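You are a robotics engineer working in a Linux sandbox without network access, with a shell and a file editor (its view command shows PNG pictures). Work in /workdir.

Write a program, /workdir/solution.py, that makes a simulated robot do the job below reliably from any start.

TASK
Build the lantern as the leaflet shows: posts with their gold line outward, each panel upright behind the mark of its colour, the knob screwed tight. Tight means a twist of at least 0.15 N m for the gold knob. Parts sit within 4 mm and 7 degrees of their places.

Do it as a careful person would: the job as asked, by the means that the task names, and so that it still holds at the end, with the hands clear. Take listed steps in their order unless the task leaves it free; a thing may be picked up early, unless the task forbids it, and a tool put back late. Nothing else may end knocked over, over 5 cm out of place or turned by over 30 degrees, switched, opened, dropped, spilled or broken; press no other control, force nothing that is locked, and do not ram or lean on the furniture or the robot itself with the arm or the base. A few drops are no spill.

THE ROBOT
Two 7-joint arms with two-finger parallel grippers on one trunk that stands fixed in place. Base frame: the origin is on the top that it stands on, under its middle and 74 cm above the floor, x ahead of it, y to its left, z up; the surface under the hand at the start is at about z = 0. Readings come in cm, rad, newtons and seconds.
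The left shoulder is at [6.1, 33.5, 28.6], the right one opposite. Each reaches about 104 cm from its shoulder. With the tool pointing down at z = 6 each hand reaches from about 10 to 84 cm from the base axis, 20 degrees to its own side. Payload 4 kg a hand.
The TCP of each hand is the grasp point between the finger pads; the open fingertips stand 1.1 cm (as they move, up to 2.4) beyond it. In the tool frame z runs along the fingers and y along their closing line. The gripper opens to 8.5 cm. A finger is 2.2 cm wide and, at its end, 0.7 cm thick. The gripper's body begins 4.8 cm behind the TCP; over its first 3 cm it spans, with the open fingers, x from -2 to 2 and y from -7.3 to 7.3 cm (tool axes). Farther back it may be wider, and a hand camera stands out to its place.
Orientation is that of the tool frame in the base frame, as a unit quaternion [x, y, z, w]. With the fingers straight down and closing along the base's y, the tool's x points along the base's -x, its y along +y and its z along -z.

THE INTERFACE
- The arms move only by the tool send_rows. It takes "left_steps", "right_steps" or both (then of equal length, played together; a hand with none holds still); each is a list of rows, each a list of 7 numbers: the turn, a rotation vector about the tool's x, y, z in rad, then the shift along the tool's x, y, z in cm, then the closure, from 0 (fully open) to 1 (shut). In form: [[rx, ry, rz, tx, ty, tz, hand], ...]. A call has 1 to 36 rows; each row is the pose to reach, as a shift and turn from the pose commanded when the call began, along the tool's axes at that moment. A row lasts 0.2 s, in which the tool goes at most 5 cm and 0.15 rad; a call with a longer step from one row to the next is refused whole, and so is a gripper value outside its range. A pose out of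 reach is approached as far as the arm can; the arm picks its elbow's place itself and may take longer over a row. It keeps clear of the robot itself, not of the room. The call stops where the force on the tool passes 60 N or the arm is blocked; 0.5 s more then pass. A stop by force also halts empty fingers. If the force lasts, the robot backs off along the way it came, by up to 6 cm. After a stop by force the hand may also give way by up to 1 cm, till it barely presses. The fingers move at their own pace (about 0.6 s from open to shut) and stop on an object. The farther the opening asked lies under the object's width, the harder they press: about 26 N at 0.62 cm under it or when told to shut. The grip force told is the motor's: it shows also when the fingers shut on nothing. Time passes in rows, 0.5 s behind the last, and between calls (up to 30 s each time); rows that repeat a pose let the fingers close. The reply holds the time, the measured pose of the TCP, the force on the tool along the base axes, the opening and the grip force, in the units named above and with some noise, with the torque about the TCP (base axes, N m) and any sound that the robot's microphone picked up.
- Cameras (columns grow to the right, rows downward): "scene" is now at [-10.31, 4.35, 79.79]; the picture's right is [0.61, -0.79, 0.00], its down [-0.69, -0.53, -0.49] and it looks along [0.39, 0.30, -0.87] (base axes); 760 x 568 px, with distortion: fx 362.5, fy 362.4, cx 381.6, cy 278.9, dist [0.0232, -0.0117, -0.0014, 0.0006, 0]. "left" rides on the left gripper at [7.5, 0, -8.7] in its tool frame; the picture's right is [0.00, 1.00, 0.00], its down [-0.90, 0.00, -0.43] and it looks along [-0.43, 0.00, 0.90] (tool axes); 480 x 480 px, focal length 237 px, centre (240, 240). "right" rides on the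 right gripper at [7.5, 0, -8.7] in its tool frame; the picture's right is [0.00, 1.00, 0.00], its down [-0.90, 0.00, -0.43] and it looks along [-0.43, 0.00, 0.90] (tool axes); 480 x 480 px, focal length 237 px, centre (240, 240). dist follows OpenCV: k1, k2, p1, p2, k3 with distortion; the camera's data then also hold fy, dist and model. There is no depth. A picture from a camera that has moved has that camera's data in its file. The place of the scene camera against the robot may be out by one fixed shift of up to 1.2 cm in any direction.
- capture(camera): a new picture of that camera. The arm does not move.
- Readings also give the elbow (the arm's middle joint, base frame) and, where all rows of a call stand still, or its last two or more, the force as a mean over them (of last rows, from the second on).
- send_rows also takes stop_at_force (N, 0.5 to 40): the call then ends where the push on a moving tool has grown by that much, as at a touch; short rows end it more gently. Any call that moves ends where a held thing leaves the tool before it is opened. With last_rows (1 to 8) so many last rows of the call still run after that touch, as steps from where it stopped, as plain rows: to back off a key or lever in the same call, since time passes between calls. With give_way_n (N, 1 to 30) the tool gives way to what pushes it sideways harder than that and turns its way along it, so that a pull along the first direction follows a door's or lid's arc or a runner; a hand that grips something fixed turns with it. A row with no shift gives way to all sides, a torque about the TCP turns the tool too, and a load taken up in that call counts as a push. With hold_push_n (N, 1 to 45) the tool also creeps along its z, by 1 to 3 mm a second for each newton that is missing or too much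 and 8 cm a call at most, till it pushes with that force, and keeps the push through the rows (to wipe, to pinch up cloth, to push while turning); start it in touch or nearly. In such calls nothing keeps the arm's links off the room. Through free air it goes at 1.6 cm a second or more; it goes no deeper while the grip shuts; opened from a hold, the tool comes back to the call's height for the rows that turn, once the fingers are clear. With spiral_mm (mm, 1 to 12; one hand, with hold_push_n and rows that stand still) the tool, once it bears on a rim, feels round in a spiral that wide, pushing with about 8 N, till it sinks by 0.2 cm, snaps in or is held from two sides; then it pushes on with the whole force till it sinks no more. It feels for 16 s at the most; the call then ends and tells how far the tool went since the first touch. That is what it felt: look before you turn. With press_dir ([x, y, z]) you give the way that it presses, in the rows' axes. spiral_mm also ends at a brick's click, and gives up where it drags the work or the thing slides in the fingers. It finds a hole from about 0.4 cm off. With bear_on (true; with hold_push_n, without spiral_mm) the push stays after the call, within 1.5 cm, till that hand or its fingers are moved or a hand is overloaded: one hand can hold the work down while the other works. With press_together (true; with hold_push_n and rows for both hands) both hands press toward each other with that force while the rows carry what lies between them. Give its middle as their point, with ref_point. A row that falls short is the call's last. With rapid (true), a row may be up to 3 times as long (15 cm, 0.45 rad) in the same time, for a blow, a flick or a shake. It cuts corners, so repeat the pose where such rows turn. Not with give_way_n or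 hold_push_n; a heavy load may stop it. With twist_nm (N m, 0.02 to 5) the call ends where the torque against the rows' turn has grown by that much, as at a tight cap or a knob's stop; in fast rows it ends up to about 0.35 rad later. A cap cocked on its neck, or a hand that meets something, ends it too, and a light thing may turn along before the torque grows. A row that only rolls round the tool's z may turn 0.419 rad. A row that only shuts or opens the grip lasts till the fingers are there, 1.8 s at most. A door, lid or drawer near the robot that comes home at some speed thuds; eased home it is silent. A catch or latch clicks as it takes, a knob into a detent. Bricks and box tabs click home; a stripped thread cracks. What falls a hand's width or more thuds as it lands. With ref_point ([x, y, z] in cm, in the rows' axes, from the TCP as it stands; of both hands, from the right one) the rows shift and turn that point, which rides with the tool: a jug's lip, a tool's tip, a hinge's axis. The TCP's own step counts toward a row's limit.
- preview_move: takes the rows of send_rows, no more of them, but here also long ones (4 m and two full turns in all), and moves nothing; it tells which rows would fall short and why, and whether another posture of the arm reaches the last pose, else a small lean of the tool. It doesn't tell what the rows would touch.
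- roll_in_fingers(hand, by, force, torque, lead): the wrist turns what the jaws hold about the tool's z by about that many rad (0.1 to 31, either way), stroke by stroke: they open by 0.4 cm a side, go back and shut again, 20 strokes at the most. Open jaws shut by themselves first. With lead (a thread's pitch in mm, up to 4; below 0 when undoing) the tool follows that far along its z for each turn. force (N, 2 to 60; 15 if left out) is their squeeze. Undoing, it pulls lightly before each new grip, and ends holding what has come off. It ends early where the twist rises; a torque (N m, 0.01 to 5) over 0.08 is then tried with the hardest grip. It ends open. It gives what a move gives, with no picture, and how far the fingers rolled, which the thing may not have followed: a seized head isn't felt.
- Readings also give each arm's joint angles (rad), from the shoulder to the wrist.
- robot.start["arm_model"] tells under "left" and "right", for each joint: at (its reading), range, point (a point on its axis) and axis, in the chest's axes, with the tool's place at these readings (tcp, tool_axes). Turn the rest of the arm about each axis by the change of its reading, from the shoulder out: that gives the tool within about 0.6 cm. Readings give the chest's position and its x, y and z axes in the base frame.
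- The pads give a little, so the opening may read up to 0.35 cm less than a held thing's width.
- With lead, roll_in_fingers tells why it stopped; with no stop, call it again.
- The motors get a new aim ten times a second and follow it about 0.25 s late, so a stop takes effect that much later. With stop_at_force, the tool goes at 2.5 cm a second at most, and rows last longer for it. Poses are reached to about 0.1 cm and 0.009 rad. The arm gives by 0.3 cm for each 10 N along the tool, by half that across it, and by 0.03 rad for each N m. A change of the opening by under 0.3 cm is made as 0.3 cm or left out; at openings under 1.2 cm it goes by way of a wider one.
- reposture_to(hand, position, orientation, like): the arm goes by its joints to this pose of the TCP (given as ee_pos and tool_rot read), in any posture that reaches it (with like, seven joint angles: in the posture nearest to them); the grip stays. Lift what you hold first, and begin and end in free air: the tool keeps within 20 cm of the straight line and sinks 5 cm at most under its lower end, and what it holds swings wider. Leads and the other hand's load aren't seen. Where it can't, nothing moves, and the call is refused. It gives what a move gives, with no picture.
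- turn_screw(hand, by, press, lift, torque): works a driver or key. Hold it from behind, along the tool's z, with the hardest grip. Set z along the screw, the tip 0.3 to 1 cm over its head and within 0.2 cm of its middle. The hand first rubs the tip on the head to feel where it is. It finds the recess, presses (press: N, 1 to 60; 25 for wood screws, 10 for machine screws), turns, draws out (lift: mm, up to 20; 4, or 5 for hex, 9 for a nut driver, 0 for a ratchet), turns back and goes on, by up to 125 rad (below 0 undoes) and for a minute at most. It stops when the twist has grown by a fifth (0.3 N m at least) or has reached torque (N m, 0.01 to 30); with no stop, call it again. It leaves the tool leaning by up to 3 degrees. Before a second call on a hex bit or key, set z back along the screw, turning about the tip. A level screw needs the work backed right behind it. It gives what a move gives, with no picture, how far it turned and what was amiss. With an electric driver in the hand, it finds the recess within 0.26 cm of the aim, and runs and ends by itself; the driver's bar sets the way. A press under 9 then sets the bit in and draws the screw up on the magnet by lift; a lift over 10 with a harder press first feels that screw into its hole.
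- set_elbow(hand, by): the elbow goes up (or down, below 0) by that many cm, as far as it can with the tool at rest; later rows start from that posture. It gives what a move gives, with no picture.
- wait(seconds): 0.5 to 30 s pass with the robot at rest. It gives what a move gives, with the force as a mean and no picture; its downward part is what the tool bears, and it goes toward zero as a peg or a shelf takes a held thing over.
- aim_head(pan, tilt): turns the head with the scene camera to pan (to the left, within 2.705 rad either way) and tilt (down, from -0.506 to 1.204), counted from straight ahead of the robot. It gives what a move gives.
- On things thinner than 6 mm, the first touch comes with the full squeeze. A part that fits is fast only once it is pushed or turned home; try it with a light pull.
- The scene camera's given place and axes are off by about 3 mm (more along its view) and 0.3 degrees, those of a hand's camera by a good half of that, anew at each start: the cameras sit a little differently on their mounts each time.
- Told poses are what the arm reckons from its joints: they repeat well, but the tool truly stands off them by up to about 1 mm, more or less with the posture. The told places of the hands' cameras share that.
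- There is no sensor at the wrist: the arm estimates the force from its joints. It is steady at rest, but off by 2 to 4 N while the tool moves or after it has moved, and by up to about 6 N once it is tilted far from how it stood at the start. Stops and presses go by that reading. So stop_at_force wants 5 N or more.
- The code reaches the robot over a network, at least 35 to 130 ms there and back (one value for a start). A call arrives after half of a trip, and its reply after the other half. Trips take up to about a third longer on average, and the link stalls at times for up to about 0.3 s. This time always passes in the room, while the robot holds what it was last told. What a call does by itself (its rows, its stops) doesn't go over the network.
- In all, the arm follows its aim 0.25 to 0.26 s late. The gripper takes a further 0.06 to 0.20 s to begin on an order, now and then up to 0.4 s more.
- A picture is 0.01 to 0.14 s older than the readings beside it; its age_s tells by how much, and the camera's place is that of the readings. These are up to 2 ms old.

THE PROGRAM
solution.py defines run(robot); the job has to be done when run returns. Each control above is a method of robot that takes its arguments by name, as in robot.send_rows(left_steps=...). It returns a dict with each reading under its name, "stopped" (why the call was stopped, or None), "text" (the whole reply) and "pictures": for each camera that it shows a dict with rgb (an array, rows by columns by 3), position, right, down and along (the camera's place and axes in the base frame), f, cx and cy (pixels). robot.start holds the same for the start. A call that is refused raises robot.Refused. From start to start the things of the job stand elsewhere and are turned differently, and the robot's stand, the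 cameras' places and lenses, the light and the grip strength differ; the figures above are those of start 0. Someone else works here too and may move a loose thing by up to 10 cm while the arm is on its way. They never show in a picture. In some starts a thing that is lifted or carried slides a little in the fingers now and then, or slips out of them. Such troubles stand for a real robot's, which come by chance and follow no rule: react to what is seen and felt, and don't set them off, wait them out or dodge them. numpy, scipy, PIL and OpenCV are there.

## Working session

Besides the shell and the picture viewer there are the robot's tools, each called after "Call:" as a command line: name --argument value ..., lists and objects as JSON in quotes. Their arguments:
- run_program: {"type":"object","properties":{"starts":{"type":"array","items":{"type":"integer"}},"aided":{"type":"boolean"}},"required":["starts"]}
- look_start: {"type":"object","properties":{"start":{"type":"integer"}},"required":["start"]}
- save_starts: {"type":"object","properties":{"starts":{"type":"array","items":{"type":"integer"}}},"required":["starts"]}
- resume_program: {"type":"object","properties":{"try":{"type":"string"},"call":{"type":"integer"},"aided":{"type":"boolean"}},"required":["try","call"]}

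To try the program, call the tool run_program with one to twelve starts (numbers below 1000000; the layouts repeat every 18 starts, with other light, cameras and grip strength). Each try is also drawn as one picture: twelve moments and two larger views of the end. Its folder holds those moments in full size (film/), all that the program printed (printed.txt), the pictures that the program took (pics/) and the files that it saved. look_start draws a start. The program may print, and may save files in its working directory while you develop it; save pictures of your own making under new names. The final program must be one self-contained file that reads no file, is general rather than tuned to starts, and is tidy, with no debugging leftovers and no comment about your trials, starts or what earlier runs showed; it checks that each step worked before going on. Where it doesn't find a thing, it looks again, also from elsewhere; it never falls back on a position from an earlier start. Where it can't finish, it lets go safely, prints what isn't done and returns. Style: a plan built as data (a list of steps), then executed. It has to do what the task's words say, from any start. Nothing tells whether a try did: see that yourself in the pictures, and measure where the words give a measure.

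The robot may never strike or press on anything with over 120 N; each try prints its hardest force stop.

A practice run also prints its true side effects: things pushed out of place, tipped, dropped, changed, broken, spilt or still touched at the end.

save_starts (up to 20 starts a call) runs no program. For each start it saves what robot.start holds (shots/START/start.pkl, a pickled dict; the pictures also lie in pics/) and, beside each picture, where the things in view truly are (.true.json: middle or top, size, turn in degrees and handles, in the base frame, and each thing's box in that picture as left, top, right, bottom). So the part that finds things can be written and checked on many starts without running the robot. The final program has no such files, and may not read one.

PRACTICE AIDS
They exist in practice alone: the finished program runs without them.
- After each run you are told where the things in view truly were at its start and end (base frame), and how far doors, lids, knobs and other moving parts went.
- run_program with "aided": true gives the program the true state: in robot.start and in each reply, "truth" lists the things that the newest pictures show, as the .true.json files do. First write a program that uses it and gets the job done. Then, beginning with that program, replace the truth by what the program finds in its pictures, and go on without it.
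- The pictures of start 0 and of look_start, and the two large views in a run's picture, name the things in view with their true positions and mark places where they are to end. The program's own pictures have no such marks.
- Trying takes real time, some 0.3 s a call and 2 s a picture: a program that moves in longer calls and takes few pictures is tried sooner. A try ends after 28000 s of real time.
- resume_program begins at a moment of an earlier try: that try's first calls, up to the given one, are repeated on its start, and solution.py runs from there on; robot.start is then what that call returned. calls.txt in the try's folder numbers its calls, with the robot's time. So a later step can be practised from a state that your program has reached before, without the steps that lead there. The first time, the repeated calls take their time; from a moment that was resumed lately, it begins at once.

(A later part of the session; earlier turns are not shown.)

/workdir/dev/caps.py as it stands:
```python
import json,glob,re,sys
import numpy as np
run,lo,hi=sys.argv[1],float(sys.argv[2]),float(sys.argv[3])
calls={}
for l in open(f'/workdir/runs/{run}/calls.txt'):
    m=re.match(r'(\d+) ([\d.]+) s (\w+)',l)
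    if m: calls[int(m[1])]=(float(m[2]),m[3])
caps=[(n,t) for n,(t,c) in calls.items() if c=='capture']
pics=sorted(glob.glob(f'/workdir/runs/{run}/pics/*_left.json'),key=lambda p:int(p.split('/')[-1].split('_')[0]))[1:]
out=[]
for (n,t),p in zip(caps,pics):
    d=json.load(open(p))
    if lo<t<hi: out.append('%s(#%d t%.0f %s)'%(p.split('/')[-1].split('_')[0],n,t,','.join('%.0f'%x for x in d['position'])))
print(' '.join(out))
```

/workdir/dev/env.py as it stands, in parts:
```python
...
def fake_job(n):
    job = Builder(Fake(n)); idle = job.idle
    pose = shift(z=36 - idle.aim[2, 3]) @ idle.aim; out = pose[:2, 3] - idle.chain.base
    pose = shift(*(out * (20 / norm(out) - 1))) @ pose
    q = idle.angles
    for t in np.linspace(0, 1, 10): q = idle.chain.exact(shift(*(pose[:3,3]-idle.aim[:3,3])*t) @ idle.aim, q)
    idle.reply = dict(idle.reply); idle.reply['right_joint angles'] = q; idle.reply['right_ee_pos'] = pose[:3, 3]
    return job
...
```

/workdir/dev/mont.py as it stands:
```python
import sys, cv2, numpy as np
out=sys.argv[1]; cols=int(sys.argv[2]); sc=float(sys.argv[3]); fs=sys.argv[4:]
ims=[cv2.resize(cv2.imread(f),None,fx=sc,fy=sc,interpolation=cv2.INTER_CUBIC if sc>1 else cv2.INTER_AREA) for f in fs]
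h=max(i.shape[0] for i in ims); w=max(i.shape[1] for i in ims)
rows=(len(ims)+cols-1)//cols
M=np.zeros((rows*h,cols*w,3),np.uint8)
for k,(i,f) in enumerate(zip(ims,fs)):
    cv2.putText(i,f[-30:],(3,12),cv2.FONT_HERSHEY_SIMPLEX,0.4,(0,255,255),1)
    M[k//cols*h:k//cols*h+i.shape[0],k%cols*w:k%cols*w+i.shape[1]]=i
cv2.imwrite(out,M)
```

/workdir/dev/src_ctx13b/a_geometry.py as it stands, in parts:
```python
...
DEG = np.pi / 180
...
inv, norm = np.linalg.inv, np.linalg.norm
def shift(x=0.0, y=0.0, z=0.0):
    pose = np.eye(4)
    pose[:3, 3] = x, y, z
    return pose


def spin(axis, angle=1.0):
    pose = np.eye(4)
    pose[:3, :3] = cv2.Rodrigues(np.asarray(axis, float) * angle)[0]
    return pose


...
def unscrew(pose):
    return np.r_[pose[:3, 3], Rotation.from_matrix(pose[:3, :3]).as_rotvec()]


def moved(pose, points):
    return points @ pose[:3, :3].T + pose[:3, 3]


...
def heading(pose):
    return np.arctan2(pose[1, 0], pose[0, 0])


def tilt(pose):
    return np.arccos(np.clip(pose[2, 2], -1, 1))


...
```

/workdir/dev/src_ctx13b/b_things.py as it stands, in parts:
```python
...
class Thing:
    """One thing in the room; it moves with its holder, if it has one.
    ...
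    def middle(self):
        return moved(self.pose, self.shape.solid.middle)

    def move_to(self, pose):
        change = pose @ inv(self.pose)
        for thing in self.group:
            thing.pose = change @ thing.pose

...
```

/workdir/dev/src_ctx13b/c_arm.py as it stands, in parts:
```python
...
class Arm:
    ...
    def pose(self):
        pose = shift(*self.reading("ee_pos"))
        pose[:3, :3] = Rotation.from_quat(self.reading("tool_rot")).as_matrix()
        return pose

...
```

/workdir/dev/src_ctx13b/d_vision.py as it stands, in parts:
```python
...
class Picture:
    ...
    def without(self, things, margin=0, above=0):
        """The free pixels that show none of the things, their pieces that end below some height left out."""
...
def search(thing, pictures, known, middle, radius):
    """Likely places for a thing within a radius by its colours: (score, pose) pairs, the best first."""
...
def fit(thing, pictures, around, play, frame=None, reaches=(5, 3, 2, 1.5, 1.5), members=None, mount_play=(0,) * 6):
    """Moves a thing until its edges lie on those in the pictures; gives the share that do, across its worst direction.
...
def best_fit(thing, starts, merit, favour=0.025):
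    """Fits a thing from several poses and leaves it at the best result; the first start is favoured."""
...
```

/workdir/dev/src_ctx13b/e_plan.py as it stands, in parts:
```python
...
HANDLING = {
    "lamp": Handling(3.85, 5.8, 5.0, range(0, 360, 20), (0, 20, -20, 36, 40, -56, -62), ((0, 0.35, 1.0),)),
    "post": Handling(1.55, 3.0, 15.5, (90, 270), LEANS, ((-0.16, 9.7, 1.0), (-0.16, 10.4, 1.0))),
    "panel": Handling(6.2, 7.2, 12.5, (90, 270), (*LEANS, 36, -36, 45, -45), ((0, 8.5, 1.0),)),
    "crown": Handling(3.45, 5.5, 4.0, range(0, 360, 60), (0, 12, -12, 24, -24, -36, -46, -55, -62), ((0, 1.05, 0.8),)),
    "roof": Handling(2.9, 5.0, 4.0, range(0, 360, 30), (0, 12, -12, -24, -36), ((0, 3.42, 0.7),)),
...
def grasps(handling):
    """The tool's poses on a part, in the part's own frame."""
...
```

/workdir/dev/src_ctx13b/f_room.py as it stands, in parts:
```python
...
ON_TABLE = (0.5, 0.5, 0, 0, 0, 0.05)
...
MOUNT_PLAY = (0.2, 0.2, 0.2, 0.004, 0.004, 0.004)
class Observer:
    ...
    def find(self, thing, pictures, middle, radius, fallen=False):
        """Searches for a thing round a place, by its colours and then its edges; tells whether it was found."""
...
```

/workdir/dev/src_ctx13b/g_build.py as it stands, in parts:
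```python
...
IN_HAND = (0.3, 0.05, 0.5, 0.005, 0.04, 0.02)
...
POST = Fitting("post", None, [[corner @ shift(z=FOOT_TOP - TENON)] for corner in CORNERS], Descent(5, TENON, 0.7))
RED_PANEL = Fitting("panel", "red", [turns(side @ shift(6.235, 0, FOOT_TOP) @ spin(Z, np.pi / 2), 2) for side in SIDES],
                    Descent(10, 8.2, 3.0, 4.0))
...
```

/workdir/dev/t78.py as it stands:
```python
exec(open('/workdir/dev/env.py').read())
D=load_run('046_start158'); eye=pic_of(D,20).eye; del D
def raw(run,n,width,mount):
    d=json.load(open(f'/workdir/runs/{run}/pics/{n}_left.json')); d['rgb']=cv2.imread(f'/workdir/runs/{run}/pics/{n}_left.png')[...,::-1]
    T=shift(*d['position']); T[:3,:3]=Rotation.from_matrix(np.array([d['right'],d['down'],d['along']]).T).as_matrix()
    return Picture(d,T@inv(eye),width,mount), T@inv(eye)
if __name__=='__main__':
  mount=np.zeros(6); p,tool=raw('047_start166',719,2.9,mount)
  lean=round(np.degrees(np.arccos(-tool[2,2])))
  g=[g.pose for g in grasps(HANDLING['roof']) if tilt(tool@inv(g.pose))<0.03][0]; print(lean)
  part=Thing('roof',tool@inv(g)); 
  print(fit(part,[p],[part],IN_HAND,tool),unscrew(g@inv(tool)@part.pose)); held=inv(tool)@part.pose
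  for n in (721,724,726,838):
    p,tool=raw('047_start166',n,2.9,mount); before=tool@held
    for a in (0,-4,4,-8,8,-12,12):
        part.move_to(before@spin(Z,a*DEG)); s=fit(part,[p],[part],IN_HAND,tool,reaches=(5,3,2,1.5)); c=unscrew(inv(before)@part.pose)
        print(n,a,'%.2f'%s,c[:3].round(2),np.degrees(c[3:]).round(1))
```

View /workdir/dev/m1.png

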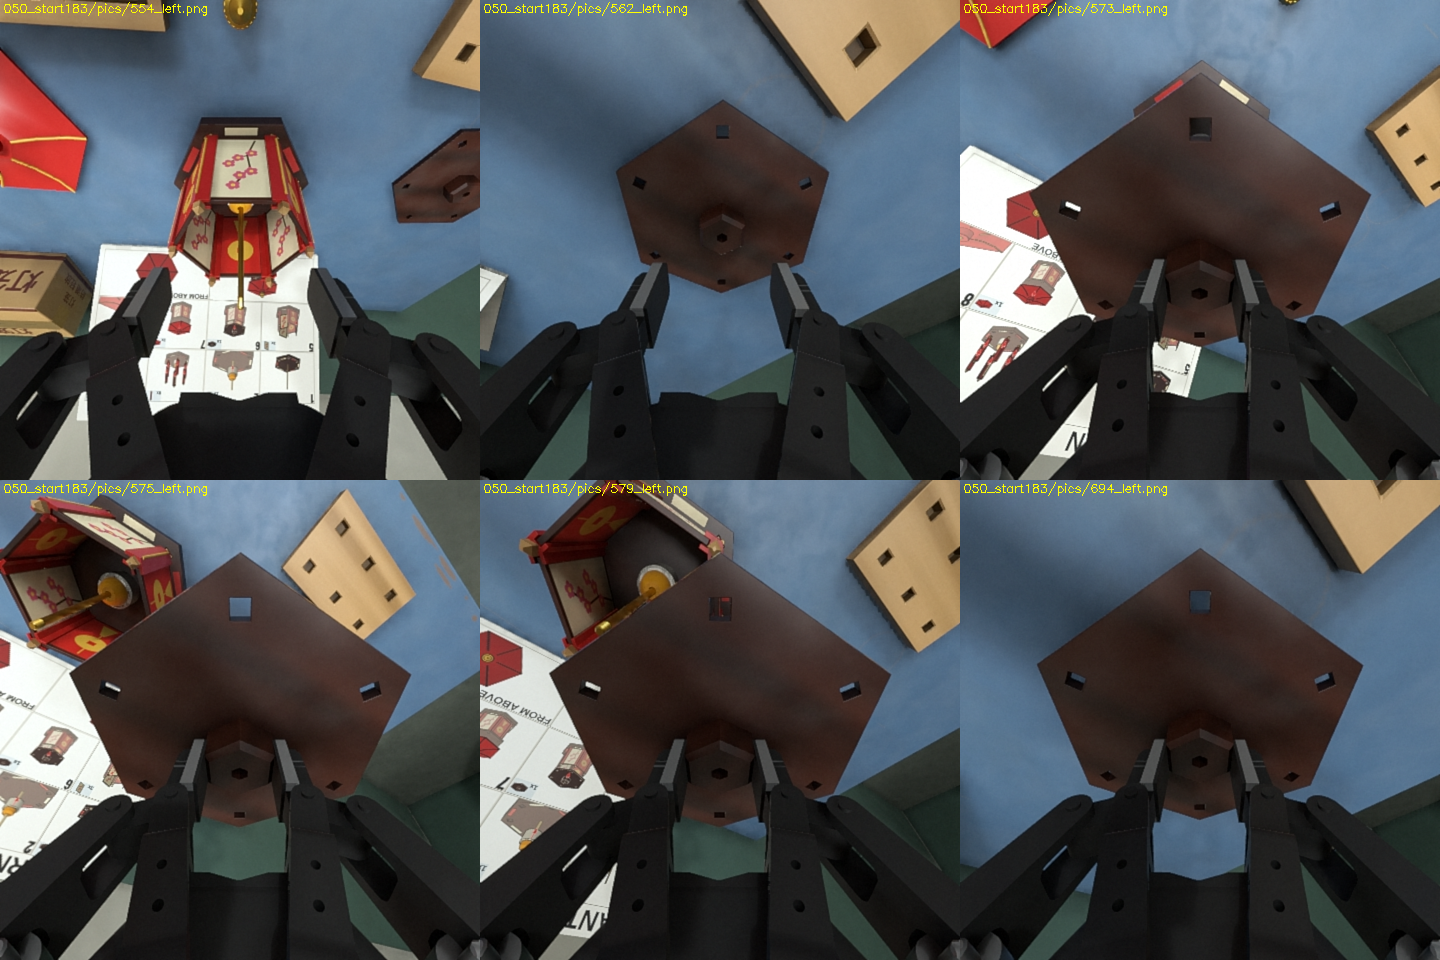

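```bash
cd /workdir; cat > dev/t84.py <<'EOF'
__name__='x'
exec(open('/workdir/dev/t78.py').read())
run='050_start183'; mount=np.zeros(6)
p,tool=raw(run,573,3.4,mount); print('lean',np.degrees(np.arccos(-tool[2,2])))
g=[g.pose for g in grasps(HANDLING['crown']) if tilt(tool@inv(g.pose))<0.03][0]
for n in (573,575,577,579,694):
    p,tool=raw(run,n,3.4,mount); before=tool@inv(g); part=Thing('crown',before)
    def merit(): return fit(part,[p],[part],IN_HAND,tool,reaches=(5,3,2,1.5))
    for sl in (0,0.4,0.8):
        part.move_to(shift(z=-sl)@before); s=merit(); c=unscrew(inv(before)@part.pose); print(n,sl,'%.2f'%s,c[:3].round(2),np.degrees(c[3:]).round(1))
p,tool=raw(run,573,3.4,mount); c=tool@inv(g); print('crown',c[:3,3],np.degrees(heading(c))%60)
for ns in ((554,556),(573,575),(705,707,709,711,713),(733,735,738),(760,762)):
    P=[raw(run,n,{554:7.2,573:3.4,705:8.5,733:3.4,760:5.5}[ns[0]],mount)[0] for n in ns]
    foot=Thing('foot',shift(52.1,47.7)@spin(Z,53*DEG) if ns[0]<600 else shift(52.5,46.8)@spin(Z,48*DEG)); around=[foot]
    for s in POST.seats: around.append(Thing('post',foot.pose@s[0],foot))
    firm=list(around)
    for s in RED_PANEL.seats: around.append(Thing('panel',foot.pose@s[0],foot))
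    if ns[0] in(573,733):
        for p in P:
            cr=Thing('crown',p.told@inv(p.eye)@inv(g)); p.free=p.without([cr],margin=4)
    s=fit(foot,P,around,ON_TABLE,shift(*foot.middle),members=firm); print(ns,'%.2f'%s,foot.place,np.degrees(heading(foot.pose)))
EOF
python dev/t84.py
```

```text
lean 12.098898963361727
573 0 0.86 [-0.12 -0.01 -0.1 ] [ 0.   0.1 -0.2]
573 0.4 0.86 [-0.12 -0.01 -0.1 ] [ 0.   0.1 -0.2]
573 0.8 0.35 [-0.09 -0.   -0.92] [ 0.   0.7 -0.3]
575 0 0.85 [-0.12 -0.01 -0.1 ] [ 0.1  0.  -0.2]
575 0.4 0.86 [-0.12 -0.01 -0.1 ] [ 0.1  0.  -0.2]
575 0.8 0.35 [-0.08 -0.01 -0.88] [ 0.   0.1 -0.1]
577 0 0.86 [-0.12 -0.01 -0.1 ] [ 0.   0.1 -0.2]
577 0.4 0.87 [-0.12 -0.01 -0.1 ] [ 0.   0.1 -0.2]
577 0.8 0.36 [-0.09 -0.   -0.91] [-0.   0.6 -0.3]
579 0 0.85 [-0.12 -0.01 -0.1 ] [ 0.   0.1 -0.2]
579 0.4 0.85 [-0.12 -0.01 -0.1 ] [ 0.   0.1 -0.2]
579 0.8 0.32 [-0.08  0.01 -0.94] [ 0.   0.8 -0.2]
694 0 0.32 [-0.26 -0.02  0.17] [-0.   0.9 -0.1]
694 0.4 0.88 [-0.23 -0.02 -0.77] [ 0.1 -0.6 -0.1]
694 0.8 0.88 [-0.23 -0.02 -0.77] [ 0.1 -0.6 -0.1]
crown [52.131 47.541 22.44 ] 52.85799017629654
(554, 556) 0.65 [52.051 47.678  0.   ] 52.71740106614198
(573, 575) 0.83 [51.988 47.654  0.   ] 52.54614118030719
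(705, 707, 709, 711, 713) 0.43 [52.351 46.789  0.   ] 47.56898303258172
(733, 735, 738) 0.34 [52.448 46.818  0.   ] 49.59314060677946
(760, 762) 0.08 [52.542 46.854  0.   ] 47.89539702807382
```

```bash
cd /workdir; python dev/caps.py 050_start198 1480 1700; echo; python dev/caps.py 050_start216 100 330; tail -75 runs/050_start198/calls.txt | awk '{printf "%s:%.0f%s ", $1,$2,substr($4,1,3)}'
```

```text
722(#665 t1489 24,71,19) 724(#667 t1491 18,71,18) 732(#675 t1514 23,51,34) 735(#677 t1516 17,57,34) 738(#680 t1520 29,66,34) 740(#682 t1527 23,51,34) 742(#684 t1529 8,45,39)

048(#37 t102 -8,68,33) 055(#42 t119 -3,13,33) 061(#46 t133 19,11,33) 069(#52 t150 20,55,10) 071(#54 t152 20,49,15) 078(#59 t168 -2,56,51) 080(#61 t170 13,56,51) 082(#63 t173 18,56,46) 084(#65 t175 28,47,46) 087(#67 t178 27,44,51) 089(#69 t181 29,26,51) 091(#71 t184 15,18,51) 096(#75 t211 22,62,39) 099(#77 t216 2,70,39) 101(#79 t220 -5,52,39) 104(#81 t233 14,43,39) 108(#85 t245 23,65,10) 111(#87 t247 23,58,15) 120(#95 t261 29,52,27) 122(#97 t263 29,58,27) 124(#99 t265 29,52,27) 126(#101 t266 35,46,27) 141(#113 t315 30,56,12) 143(#115 t317 30,62,12) 148(#119 t328 -2,55,51)
628:1405cap 629:1408rep 630:1408cap 631:1411rep 632:1411cap 633:1435rep 634:1438rep 635:1441rep 636:1444rep 637:1445rep 638:1447sen 639:1447cap 640:1449sen 641:1449cap 642:1451sen 643:1454sen 644:1456sen 645:1458sen 646:1459sen 647:1461rep 648:1464rep 649:1464cap 650:1466sen 651:1466cap 652:1467sen 653:1468sen 654:1472sen 655:1473sen 656:1475sen 657:1476sen 658:1476cap 659:1478sen 660:1478cap 661:1480sen 662:1487rep 663:1488rep 664:1489sen 665:1489cap 666:1491sen 667:1491cap 668:1493sen 669:1499sen 670:1501sen 671:1502sen 672:1504sen 673:1506rep 674:1514rep 675:1514cap 676:1516sen 677:1516cap 678:1518sen 679:1520sen 680:1520cap 681:1522sen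 682:1527cap 683:1529sen 684:1529cap 685:1532sen 686:1533sen 687:1536sen 688:1585rol 689:1644rol 690:1701rol 691:1702sen 692:1706sen 693:1708sen 694:1713sen 695:1715sen 696:1727rol 697:1728sen 698:1728cap 699:1730sen 700:1730cap 701:1732sen 702:1735sen 
```

```bash
cd /workdir; python dev/caps.py 050_start198 1330 1485; echo; sed -n '596,628p' runs/050_start198/calls.txt | awk '{printf "%s:%.0f%s ", $1,$2,substr($4,1,3)}'
```

```text
657(#602 t1347 39,41,34) 659(#604 t1348 45,41,34) 665(#609 t1366 16,65,8) 667(#611 t1367 10,65,9) 676(#620 t1395 -2,55,51) 678(#622 t1397 13,56,51) 680(#624 t1400 18,56,46) 682(#626 t1402 28,47,46) 684(#628 t1405 27,44,51) 686(#630 t1408 29,26,51) 688(#632 t1411 15,18,51) 696(#639 t1447 -14,62,9) 698(#641 t1449 -14,56,9) 706(#649 t1464 15,77,7) 708(#651 t1466 9,71,7) 715(#658 t1476 13,81,9) 717(#660 t1478 19,81,9)

596:1327sen 597:1335sen 598:1342sen 599:1343sen 600:1345sen 601:1347sen 602:1347cap 603:1348sen 604:1348cap 605:1350sen 606:1362rep 607:1364rep 608:1366sen 609:1366cap 610:1367sen 611:1367cap 612:1369sen 613:1375sen 614:1377sen 615:1379sen 616:1380sen 617:1383sen 618:1385sen 619:1395rep 620:1395cap 621:1397rep 622:1397cap 623:1399rep 624:1400cap 625:1402rep 626:1402cap 627:1405rep 628:1405cap 
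```

```bash
cd /workdir; P=runs/050_start198/pics; Q=runs/050_start216/pics; python dev/mont.py dev/m1.png 3 1.0 $P/665_left.png $P/667_left.png $P/696_left.png $Q/069_left.png $Q/071_left.png $Q/108_left.png
```

```text
(no output)
```

View /workdir/dev/m1.png

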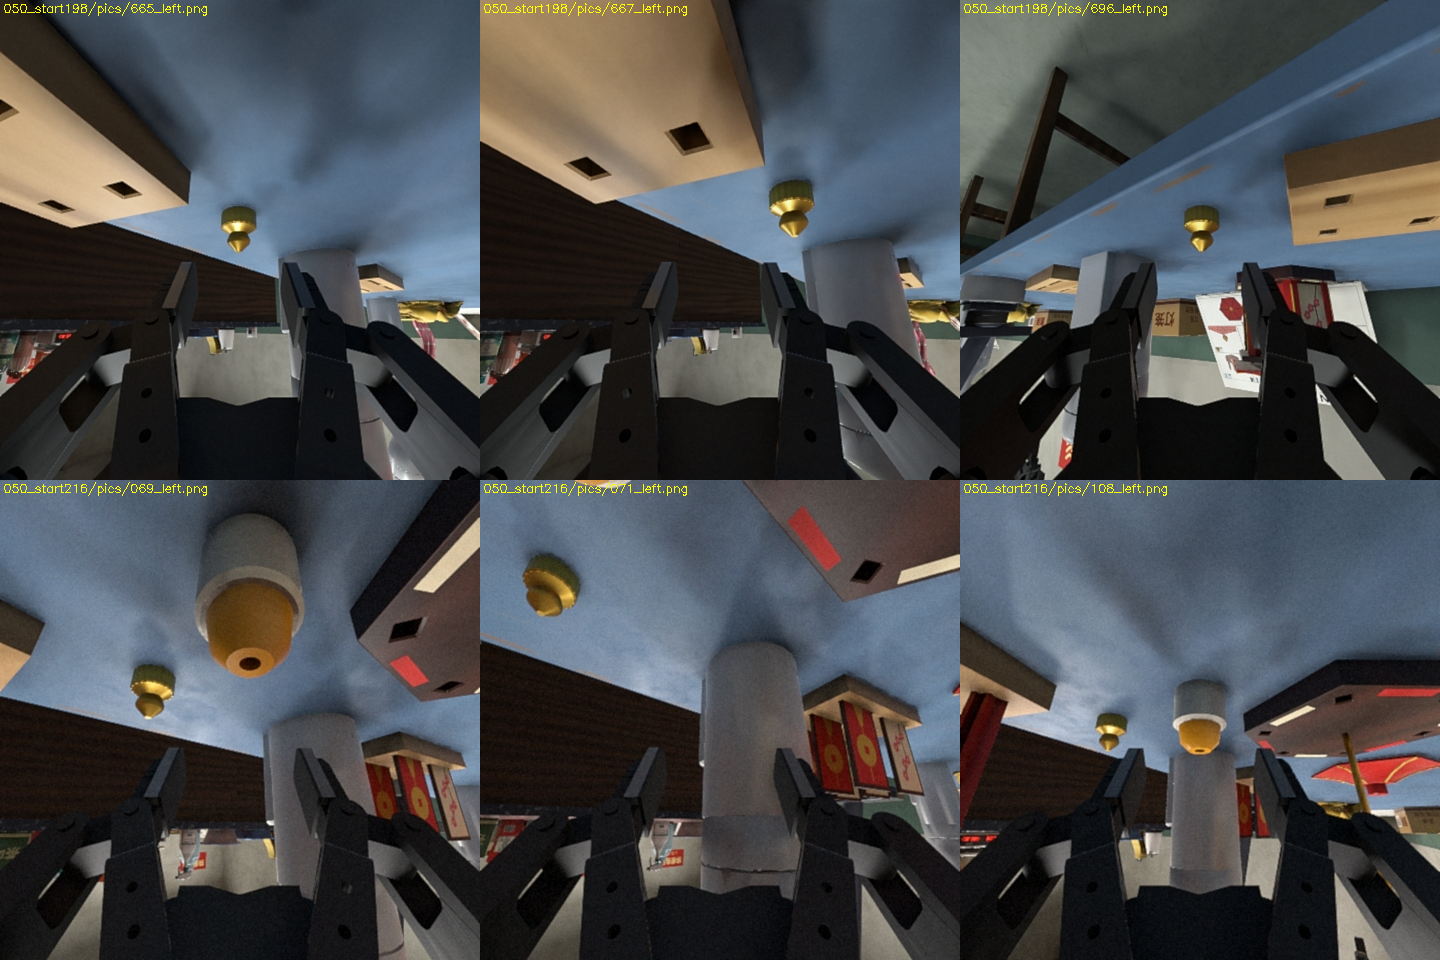

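```bash
cd /workdir; cat > dev/t85.py <<'EOF'
__name__='x'
exec(open('/workdir/dev/t78.py').read())
run='050_start198'; mount=np.zeros(6)
ns=sorted(int(f.split('/')[-1].split('_')[0]) for f in glob.glob(f'/workdir/runs/{run}/pics/*_left.png'))
P=[raw(run,n,8.5,mount)[0] for n in ns[8:14]]
foot=Thing('foot',shift(24.67,40.25)@spin(Z,29.5*DEG)); print(fit(foot,P,[foot],ON_TABLE,mount_play=MOUNT_PLAY),mount,foot.place)
for g in ((665,667),(696,698)):
    R=[raw(run,n,4.6,mount) for n in g]; P=[r[0] for r in R]; tool=R[0][1]; at=(tool@shift(z=7))[:3,3]
    k=Thing('knob',shift(5.3,50.3)); print(g,'aim',at,'dir',tool[:3,2])
    for st in ((5.3,50.3),at[:2]):
        k.move_to(shift(*st)); s=fit(k,P,[k],ON_TABLE,shift(*k.middle)); print('  ','%.2f'%s,k.place)
EOF
python dev/t85.py; grep -h "pinch knob" runs/04[3-6]_*/log.txt | awk '{print $5,$7}' | sort | uniq -c | sort -k3,3n -k2,2n | awk '{printf "%s×w%s@%s ",$1,$2,$3}'; python dev/caps.py 047_start163 1200 1500
```

```text
1×w2.8@-90 1×w2.79@-45 1×w2.8@-45 2×w2.81@-45 1×w2.67@0 2×w2.68@0 1×w2.69@0 2×w2.71@0 2×w2.72@0 2×w2.73@0 4×w2.76@0 1×w2.77@0 4×w2.8@0 4×w2.81@0 1×w2.68@20 1×w2.69@45 1×w2.81@45 2×w2.76@90 1×w2.77@90 606(#552 t1207 40,68,19) 608(#554 t1209 40,74,24) 615(#561 t1220 39,66,15) 621(#567 t1229 38,67,19) 623(#569 t1231 38,73,24) 628(#573 t1241 38,67,19) 630(#575 t1243 38,73,24) 637(#582 t1253 39,66,15) 643(#588 t1262 38,67,19) 645(#590 t1264 38,73,24) 649(#594 t1274 40,64,19) 651(#596 t1276 40,70,24) 660(#605 t1300 -2,55,51) 662(#607 t1303 13,56,51) 664(#609 t1306 18,56,46) 667(#611 t1308 28,47,46) 669(#613 t1311 27,44,51) 671(#615 t1314 29,26,51) 673(#617 t1317 15,18,51) 678(#622 t1355 34,65,19) 680(#624 t1356 34,71,19) 688(#631 t1378 52,70,12) 694(#637 t1388 55,71,15) 696(#639 t1390 49,71,15) 703(#646 t1408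 35,65,19) 705(#648 t1410 29,65,24) 715(#658 t1436 33,76,7) 717(#660 t1438 33,82,6) 724(#667 t1448 29,79,9) 726(#669 t1450 29,73,9) 731(#673 t1463 35,65,19) 733(#675 t1464 35,71,19) 741(#683 t1495 45,44,34) 743(#685 t1497 39,38,34)Traceback (most recent call last):
  File "/workdir/dev/t85.py", line 5, in <module>
    P=[raw(run,n,8.5,mount)[0] for n in ns[8:14]]
       ~~~^^^^^^^^^^^^^^^^^
  File "<string>", line 4, in raw
FileNotFoundError: [Errno 2] No such file or directory: '/workdir/runs/050_start198/pics/28_left.json'
```

```bash
cd /workdir; sed -i 's/pics\/{n}_left/pics\/{n:03d}_left/g' dev/t78.py; python dev/t85.py;  P=runs/047_start163/pics; python dev/mont.py dev/m1.png 4 0.75 $P/606_left.png $P/615_left.png $P/621_left.png $P/637_left.png $P/643_left.png $P/649_left.png $P/678_left.png $P/688_left.png
```

```text
0.8756476683937824 [ 0.05   0.116  0.017  0.001 -0.001 -0.   ] [24.705 40.141  0.   ]
(665, 667) aim [ 6.122 51.225  2.756] dir [-0.415 -0.575 -0.705]
   0.69 [ 5.339 50.255  0.   ]
   0.32 [ 5.991 51.188  0.   ]
(696, 698) aim [-0.928 51.764  2.725] dir [ 0.565 -0.425 -0.708]
   0.26 [ 4.734 50.715  0.   ]
   0.33 [-0.573 51.696  0.   ]
```

View /workdir/dev/m1.png

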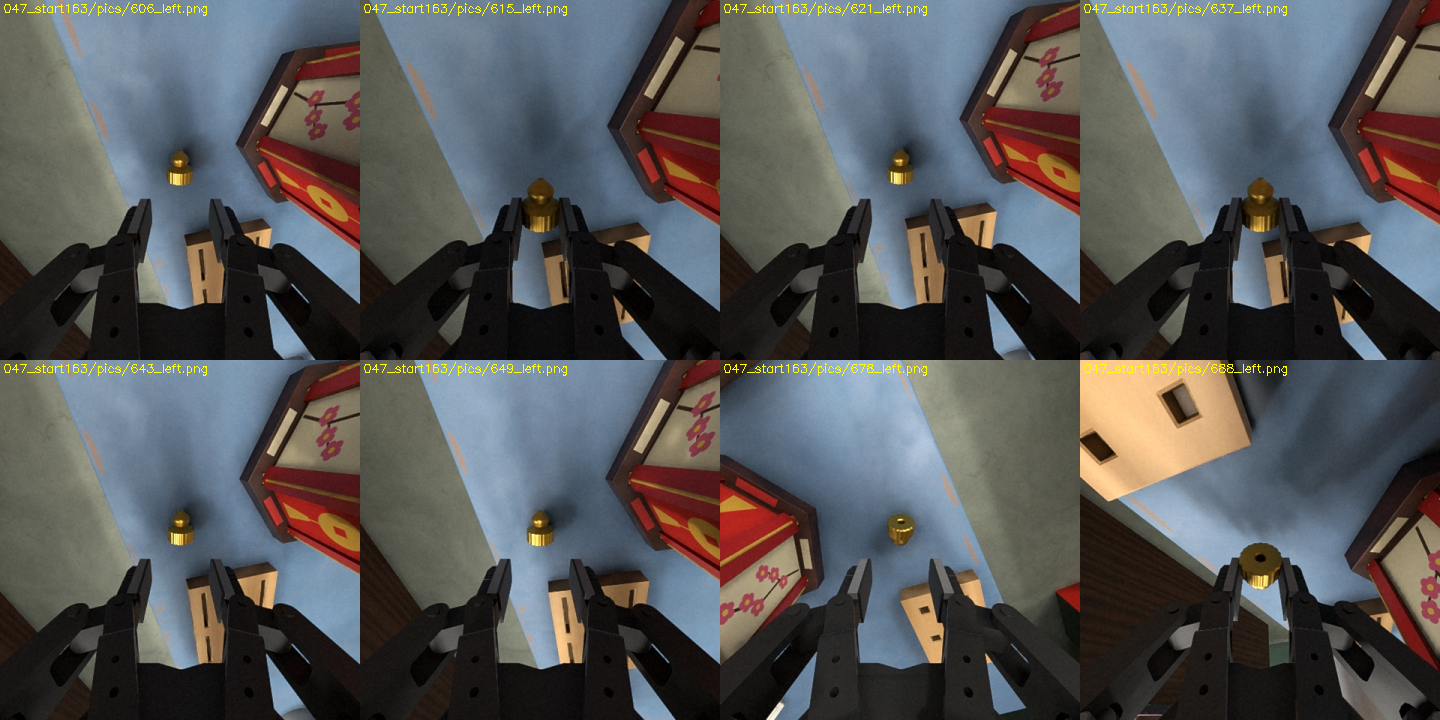

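```bash
cd /workdir; for f in runs/03[7-9]_*/log.txt runs/04[0-6]_*/log.txt; do n=$(grep -c "SET_ASIDE.*knob" $f); [ $n -gt 0 ] && printf "%s:%s " $(dirname $f | cut -d/ -f2) $n; done; echo; cat > dev/t86.py <<'EOF'
__name__='x'
exec(open('/workdir/dev/t78.py').read())
run='047_start163'; mount=np.zeros(6)
ns=sorted(int(f.split('/')[-1].split('_')[0]) for f in glob.glob(f'/workdir/runs/{run}/pics/*_left.png'))
P=[raw(run,n,8.5,mount)[0] for n in ns[8:14]]
foot=Thing('foot',shift(47.2,51.0)@spin(Z,131*DEG)); fit(foot,P,[foot],ON_TABLE,mount_play=MOUNT_PLAY)
job=fake_job(1); job.things=[]
for g in ((606,608),(621,623),(628,630),(643,645),(649,651),(678,680)):
    R=[raw(run,n,4.4,mount) for n in g]; P=[r[0] for r in R]; tool=R[0][1]; at=(tool@shift(z=7))[:3,3]
    k=Thing('knob',shift(*at[:2])); ok=job.find(k,P,at,5); ax=k.pose[:3,2]
    res=[]
    for rest in k.shape.rests[1:]:
        c=Thing('knob',np.eye(4)); mid=moved(k.pose,k.shape.bulk)
        st=[shift(*mid[:2])@spin(Z,np.arctan2(ax[1],ax[0])+d)@rest for d in (0,.2,-.2)]
        res.append('%.2f'%best_fit(c,st,lambda:fit(c,P,[c],ON_TABLE,shift(*c.middle))))
    print(g,'aim',at.round(1),'dir',tool[:3,2].round(2),ok,k.middle.round(1),'tilt %.0f az %.0f'%(np.degrees(tilt(k.pose)),np.degrees(np.arctan2(ax[1],ax[0]))),res)
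print([np.degrees(tilt(r)) for r in k.shape.rests])
EOF
python dev/t86.py
```

```text
037_start105:2 037_start107:2 038_start0:1 045_start153:2 045_start154:3 045_start155:2 045_start156:1 046_start161:2 046_start162:1 
(606, 608) aim [35.2 62.1  3.2] dir [ 0.09 -0.13 -0.99] True [36.  62.3  1.4] tilt 90 az 33 ['0.89', '0.54']
(621, 623) aim [33.1 60.7  3.2] dir [ 0.08 -0.14 -0.99] True [34.  60.9  1.4] tilt 90 az 32 ['0.93', '0.53']
(628, 630) aim [33.1 60.6  3.2] dir [ 0.08 -0.13 -0.99] True [34.  60.9  1.4] tilt 90 az 32 ['0.91', '0.54']
(643, 645) aim [33.1 60.7  3.2] dir [ 0.07 -0.14 -0.99] True [33.9 60.9  1.4] tilt 90 az 31 ['0.89', '0.51']
(649, 651) aim [33.1 60.4  2.8] dir [-0. -0. -1.] True [33.9 60.9  1.4] tilt 90 az 32 ['0.90', '0.51']
(678, 680) aim [41.1 67.2  3. ] dir [-0.01 -0.01 -1.  ] True [41.  67.2  1.2] tilt 111 az 14 ['0.37', '0.80']
[np.float64(0.0), np.float64(90.0), np.float64(110.55046953410152)]
```

```bash
cd /workdir; python - <<'EOF'
import glob,re,collections
C=collections.defaultdict(list)
for f in sorted(glob.glob('runs/03[7-9]_*/log.txt')+glob.glob('runs/04[0-6]_*/log.txt')):
    kind=None; T=None
    for l in open(f):
        if l.startswith('ASSEMBLE'): kind=l.split()[-1]
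        if l.startswith('LOWER'): T=[]; C[kind].append((f.split('/')[1],T))
        elif re.match('[A-Z]',l): T=None
        elif T is not None and 'TOUCH' in l: T.append(float(re.search(r'\[\S+ \S+ (\S+)\]',l)[1]))
for k in ('lamp','crown','roof'):
    print(k,len(C[k]),[(r,[round(z-T[-1],1) for z in T[:6]],len(T)) for r,T in C[k] if len(T)>1])
EOF
```

```text
lamp 30 [('045_start153', [16.6, 17.4, 17.7, 0.0], 4)]
crown 18 []
roof 52 []
```

```bash
cd /workdir; md5sum solution.py; wc solution.py; ls; ls dev src
```

```text
9e7b4db8e9f5372e7bd7d0c8ee9920e5  solution.py
  1988  12346 103112 solution.py
dev
pics
runs
shots
solution.py
src
start0
dev:
a.png
b.png
bad_knob.pkl
bad_lamp.pkl
bad_panel.pkl
bad_post.pkl
base.py
build.sh
cal0.pkl
cal12.pkl
caps.py
case042.pkl
crop.py
drops.py
e1.py
ed.py
env.py
exp_survey.py
fallen.pkl
keep.pkl
kin.py
knobsets.pkl
lamp133.pkl
lg.sh
loads.pkl
lows.py
m1.png
m2.png
mc.py
mont.py
o.png
o073.png
o090.png
o1.txt
o2.txt
o3.txt
o355.png
o4.txt
p_knob.png
p_lamp.png
p_panel.png
p_post.png
patch.py
patch_drop.py
patch_drop2.py
patch_drop3.py
patch_knob.py
patch_plain.py
patch_push.py
patch_resume.py
posts.pkl
resume.txt
rl.sh
seated.pkl
shares.py
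sim.py
sim2.py
sim3.py
sim4.py
sim5.py
sim6.py
src_ctx11
src_ctx12
src_ctx12a
src_ctx13
src_ctx13b
src_ctx4
src_ctx5
src_ctx6
src_ctx7
src_ctx8
src_ctx9
stops.py
sum.sh
t1.py
t10.py
t11.py
t12.py
t13.py
t14.py
t15.py
t16.py
t17.py
t18.py
t19.py
t2.py
t20.py
t21.py
t22.py
t23.py
t24.py
t25.py
t26.py
t27.py
t28.py
t29.py
t3.py
t30.py
t31.py
t32.py
t33.py
t34.py
t35.py
t36.py
t37.py
t38.py
t39.py
t4.py
t40.py
t41.py
t42.py
t43.py
t44.py
t45.py
t46.py
t47.py
t48.py
t49.py
t5.py
t50.py
t51.py
t52.py
t53.py
t54.py
t55.py
t56.py
t57.py
t58.py
t59.py
t6.py
t60.py
t61.py
t62.py
t63.py
t64.py
t65.py
t66.py
t67.py
t68.py
t7.py
t70.py
t71.py
t72.py
t73.py
t74.py
t75.py
t76.py
t77.py
t78.py
t79.py
t8.py
t80.py
t81.py
t82.py
t83.py
t84.py
t85.py
t86.py
t9.py
vis.py
wrap1.py

src:
a_geometry.py
b_things.py
c_arm.py
d_vision.py
e_plan.py
f_room.py
g_build.py
z_dev.py
```

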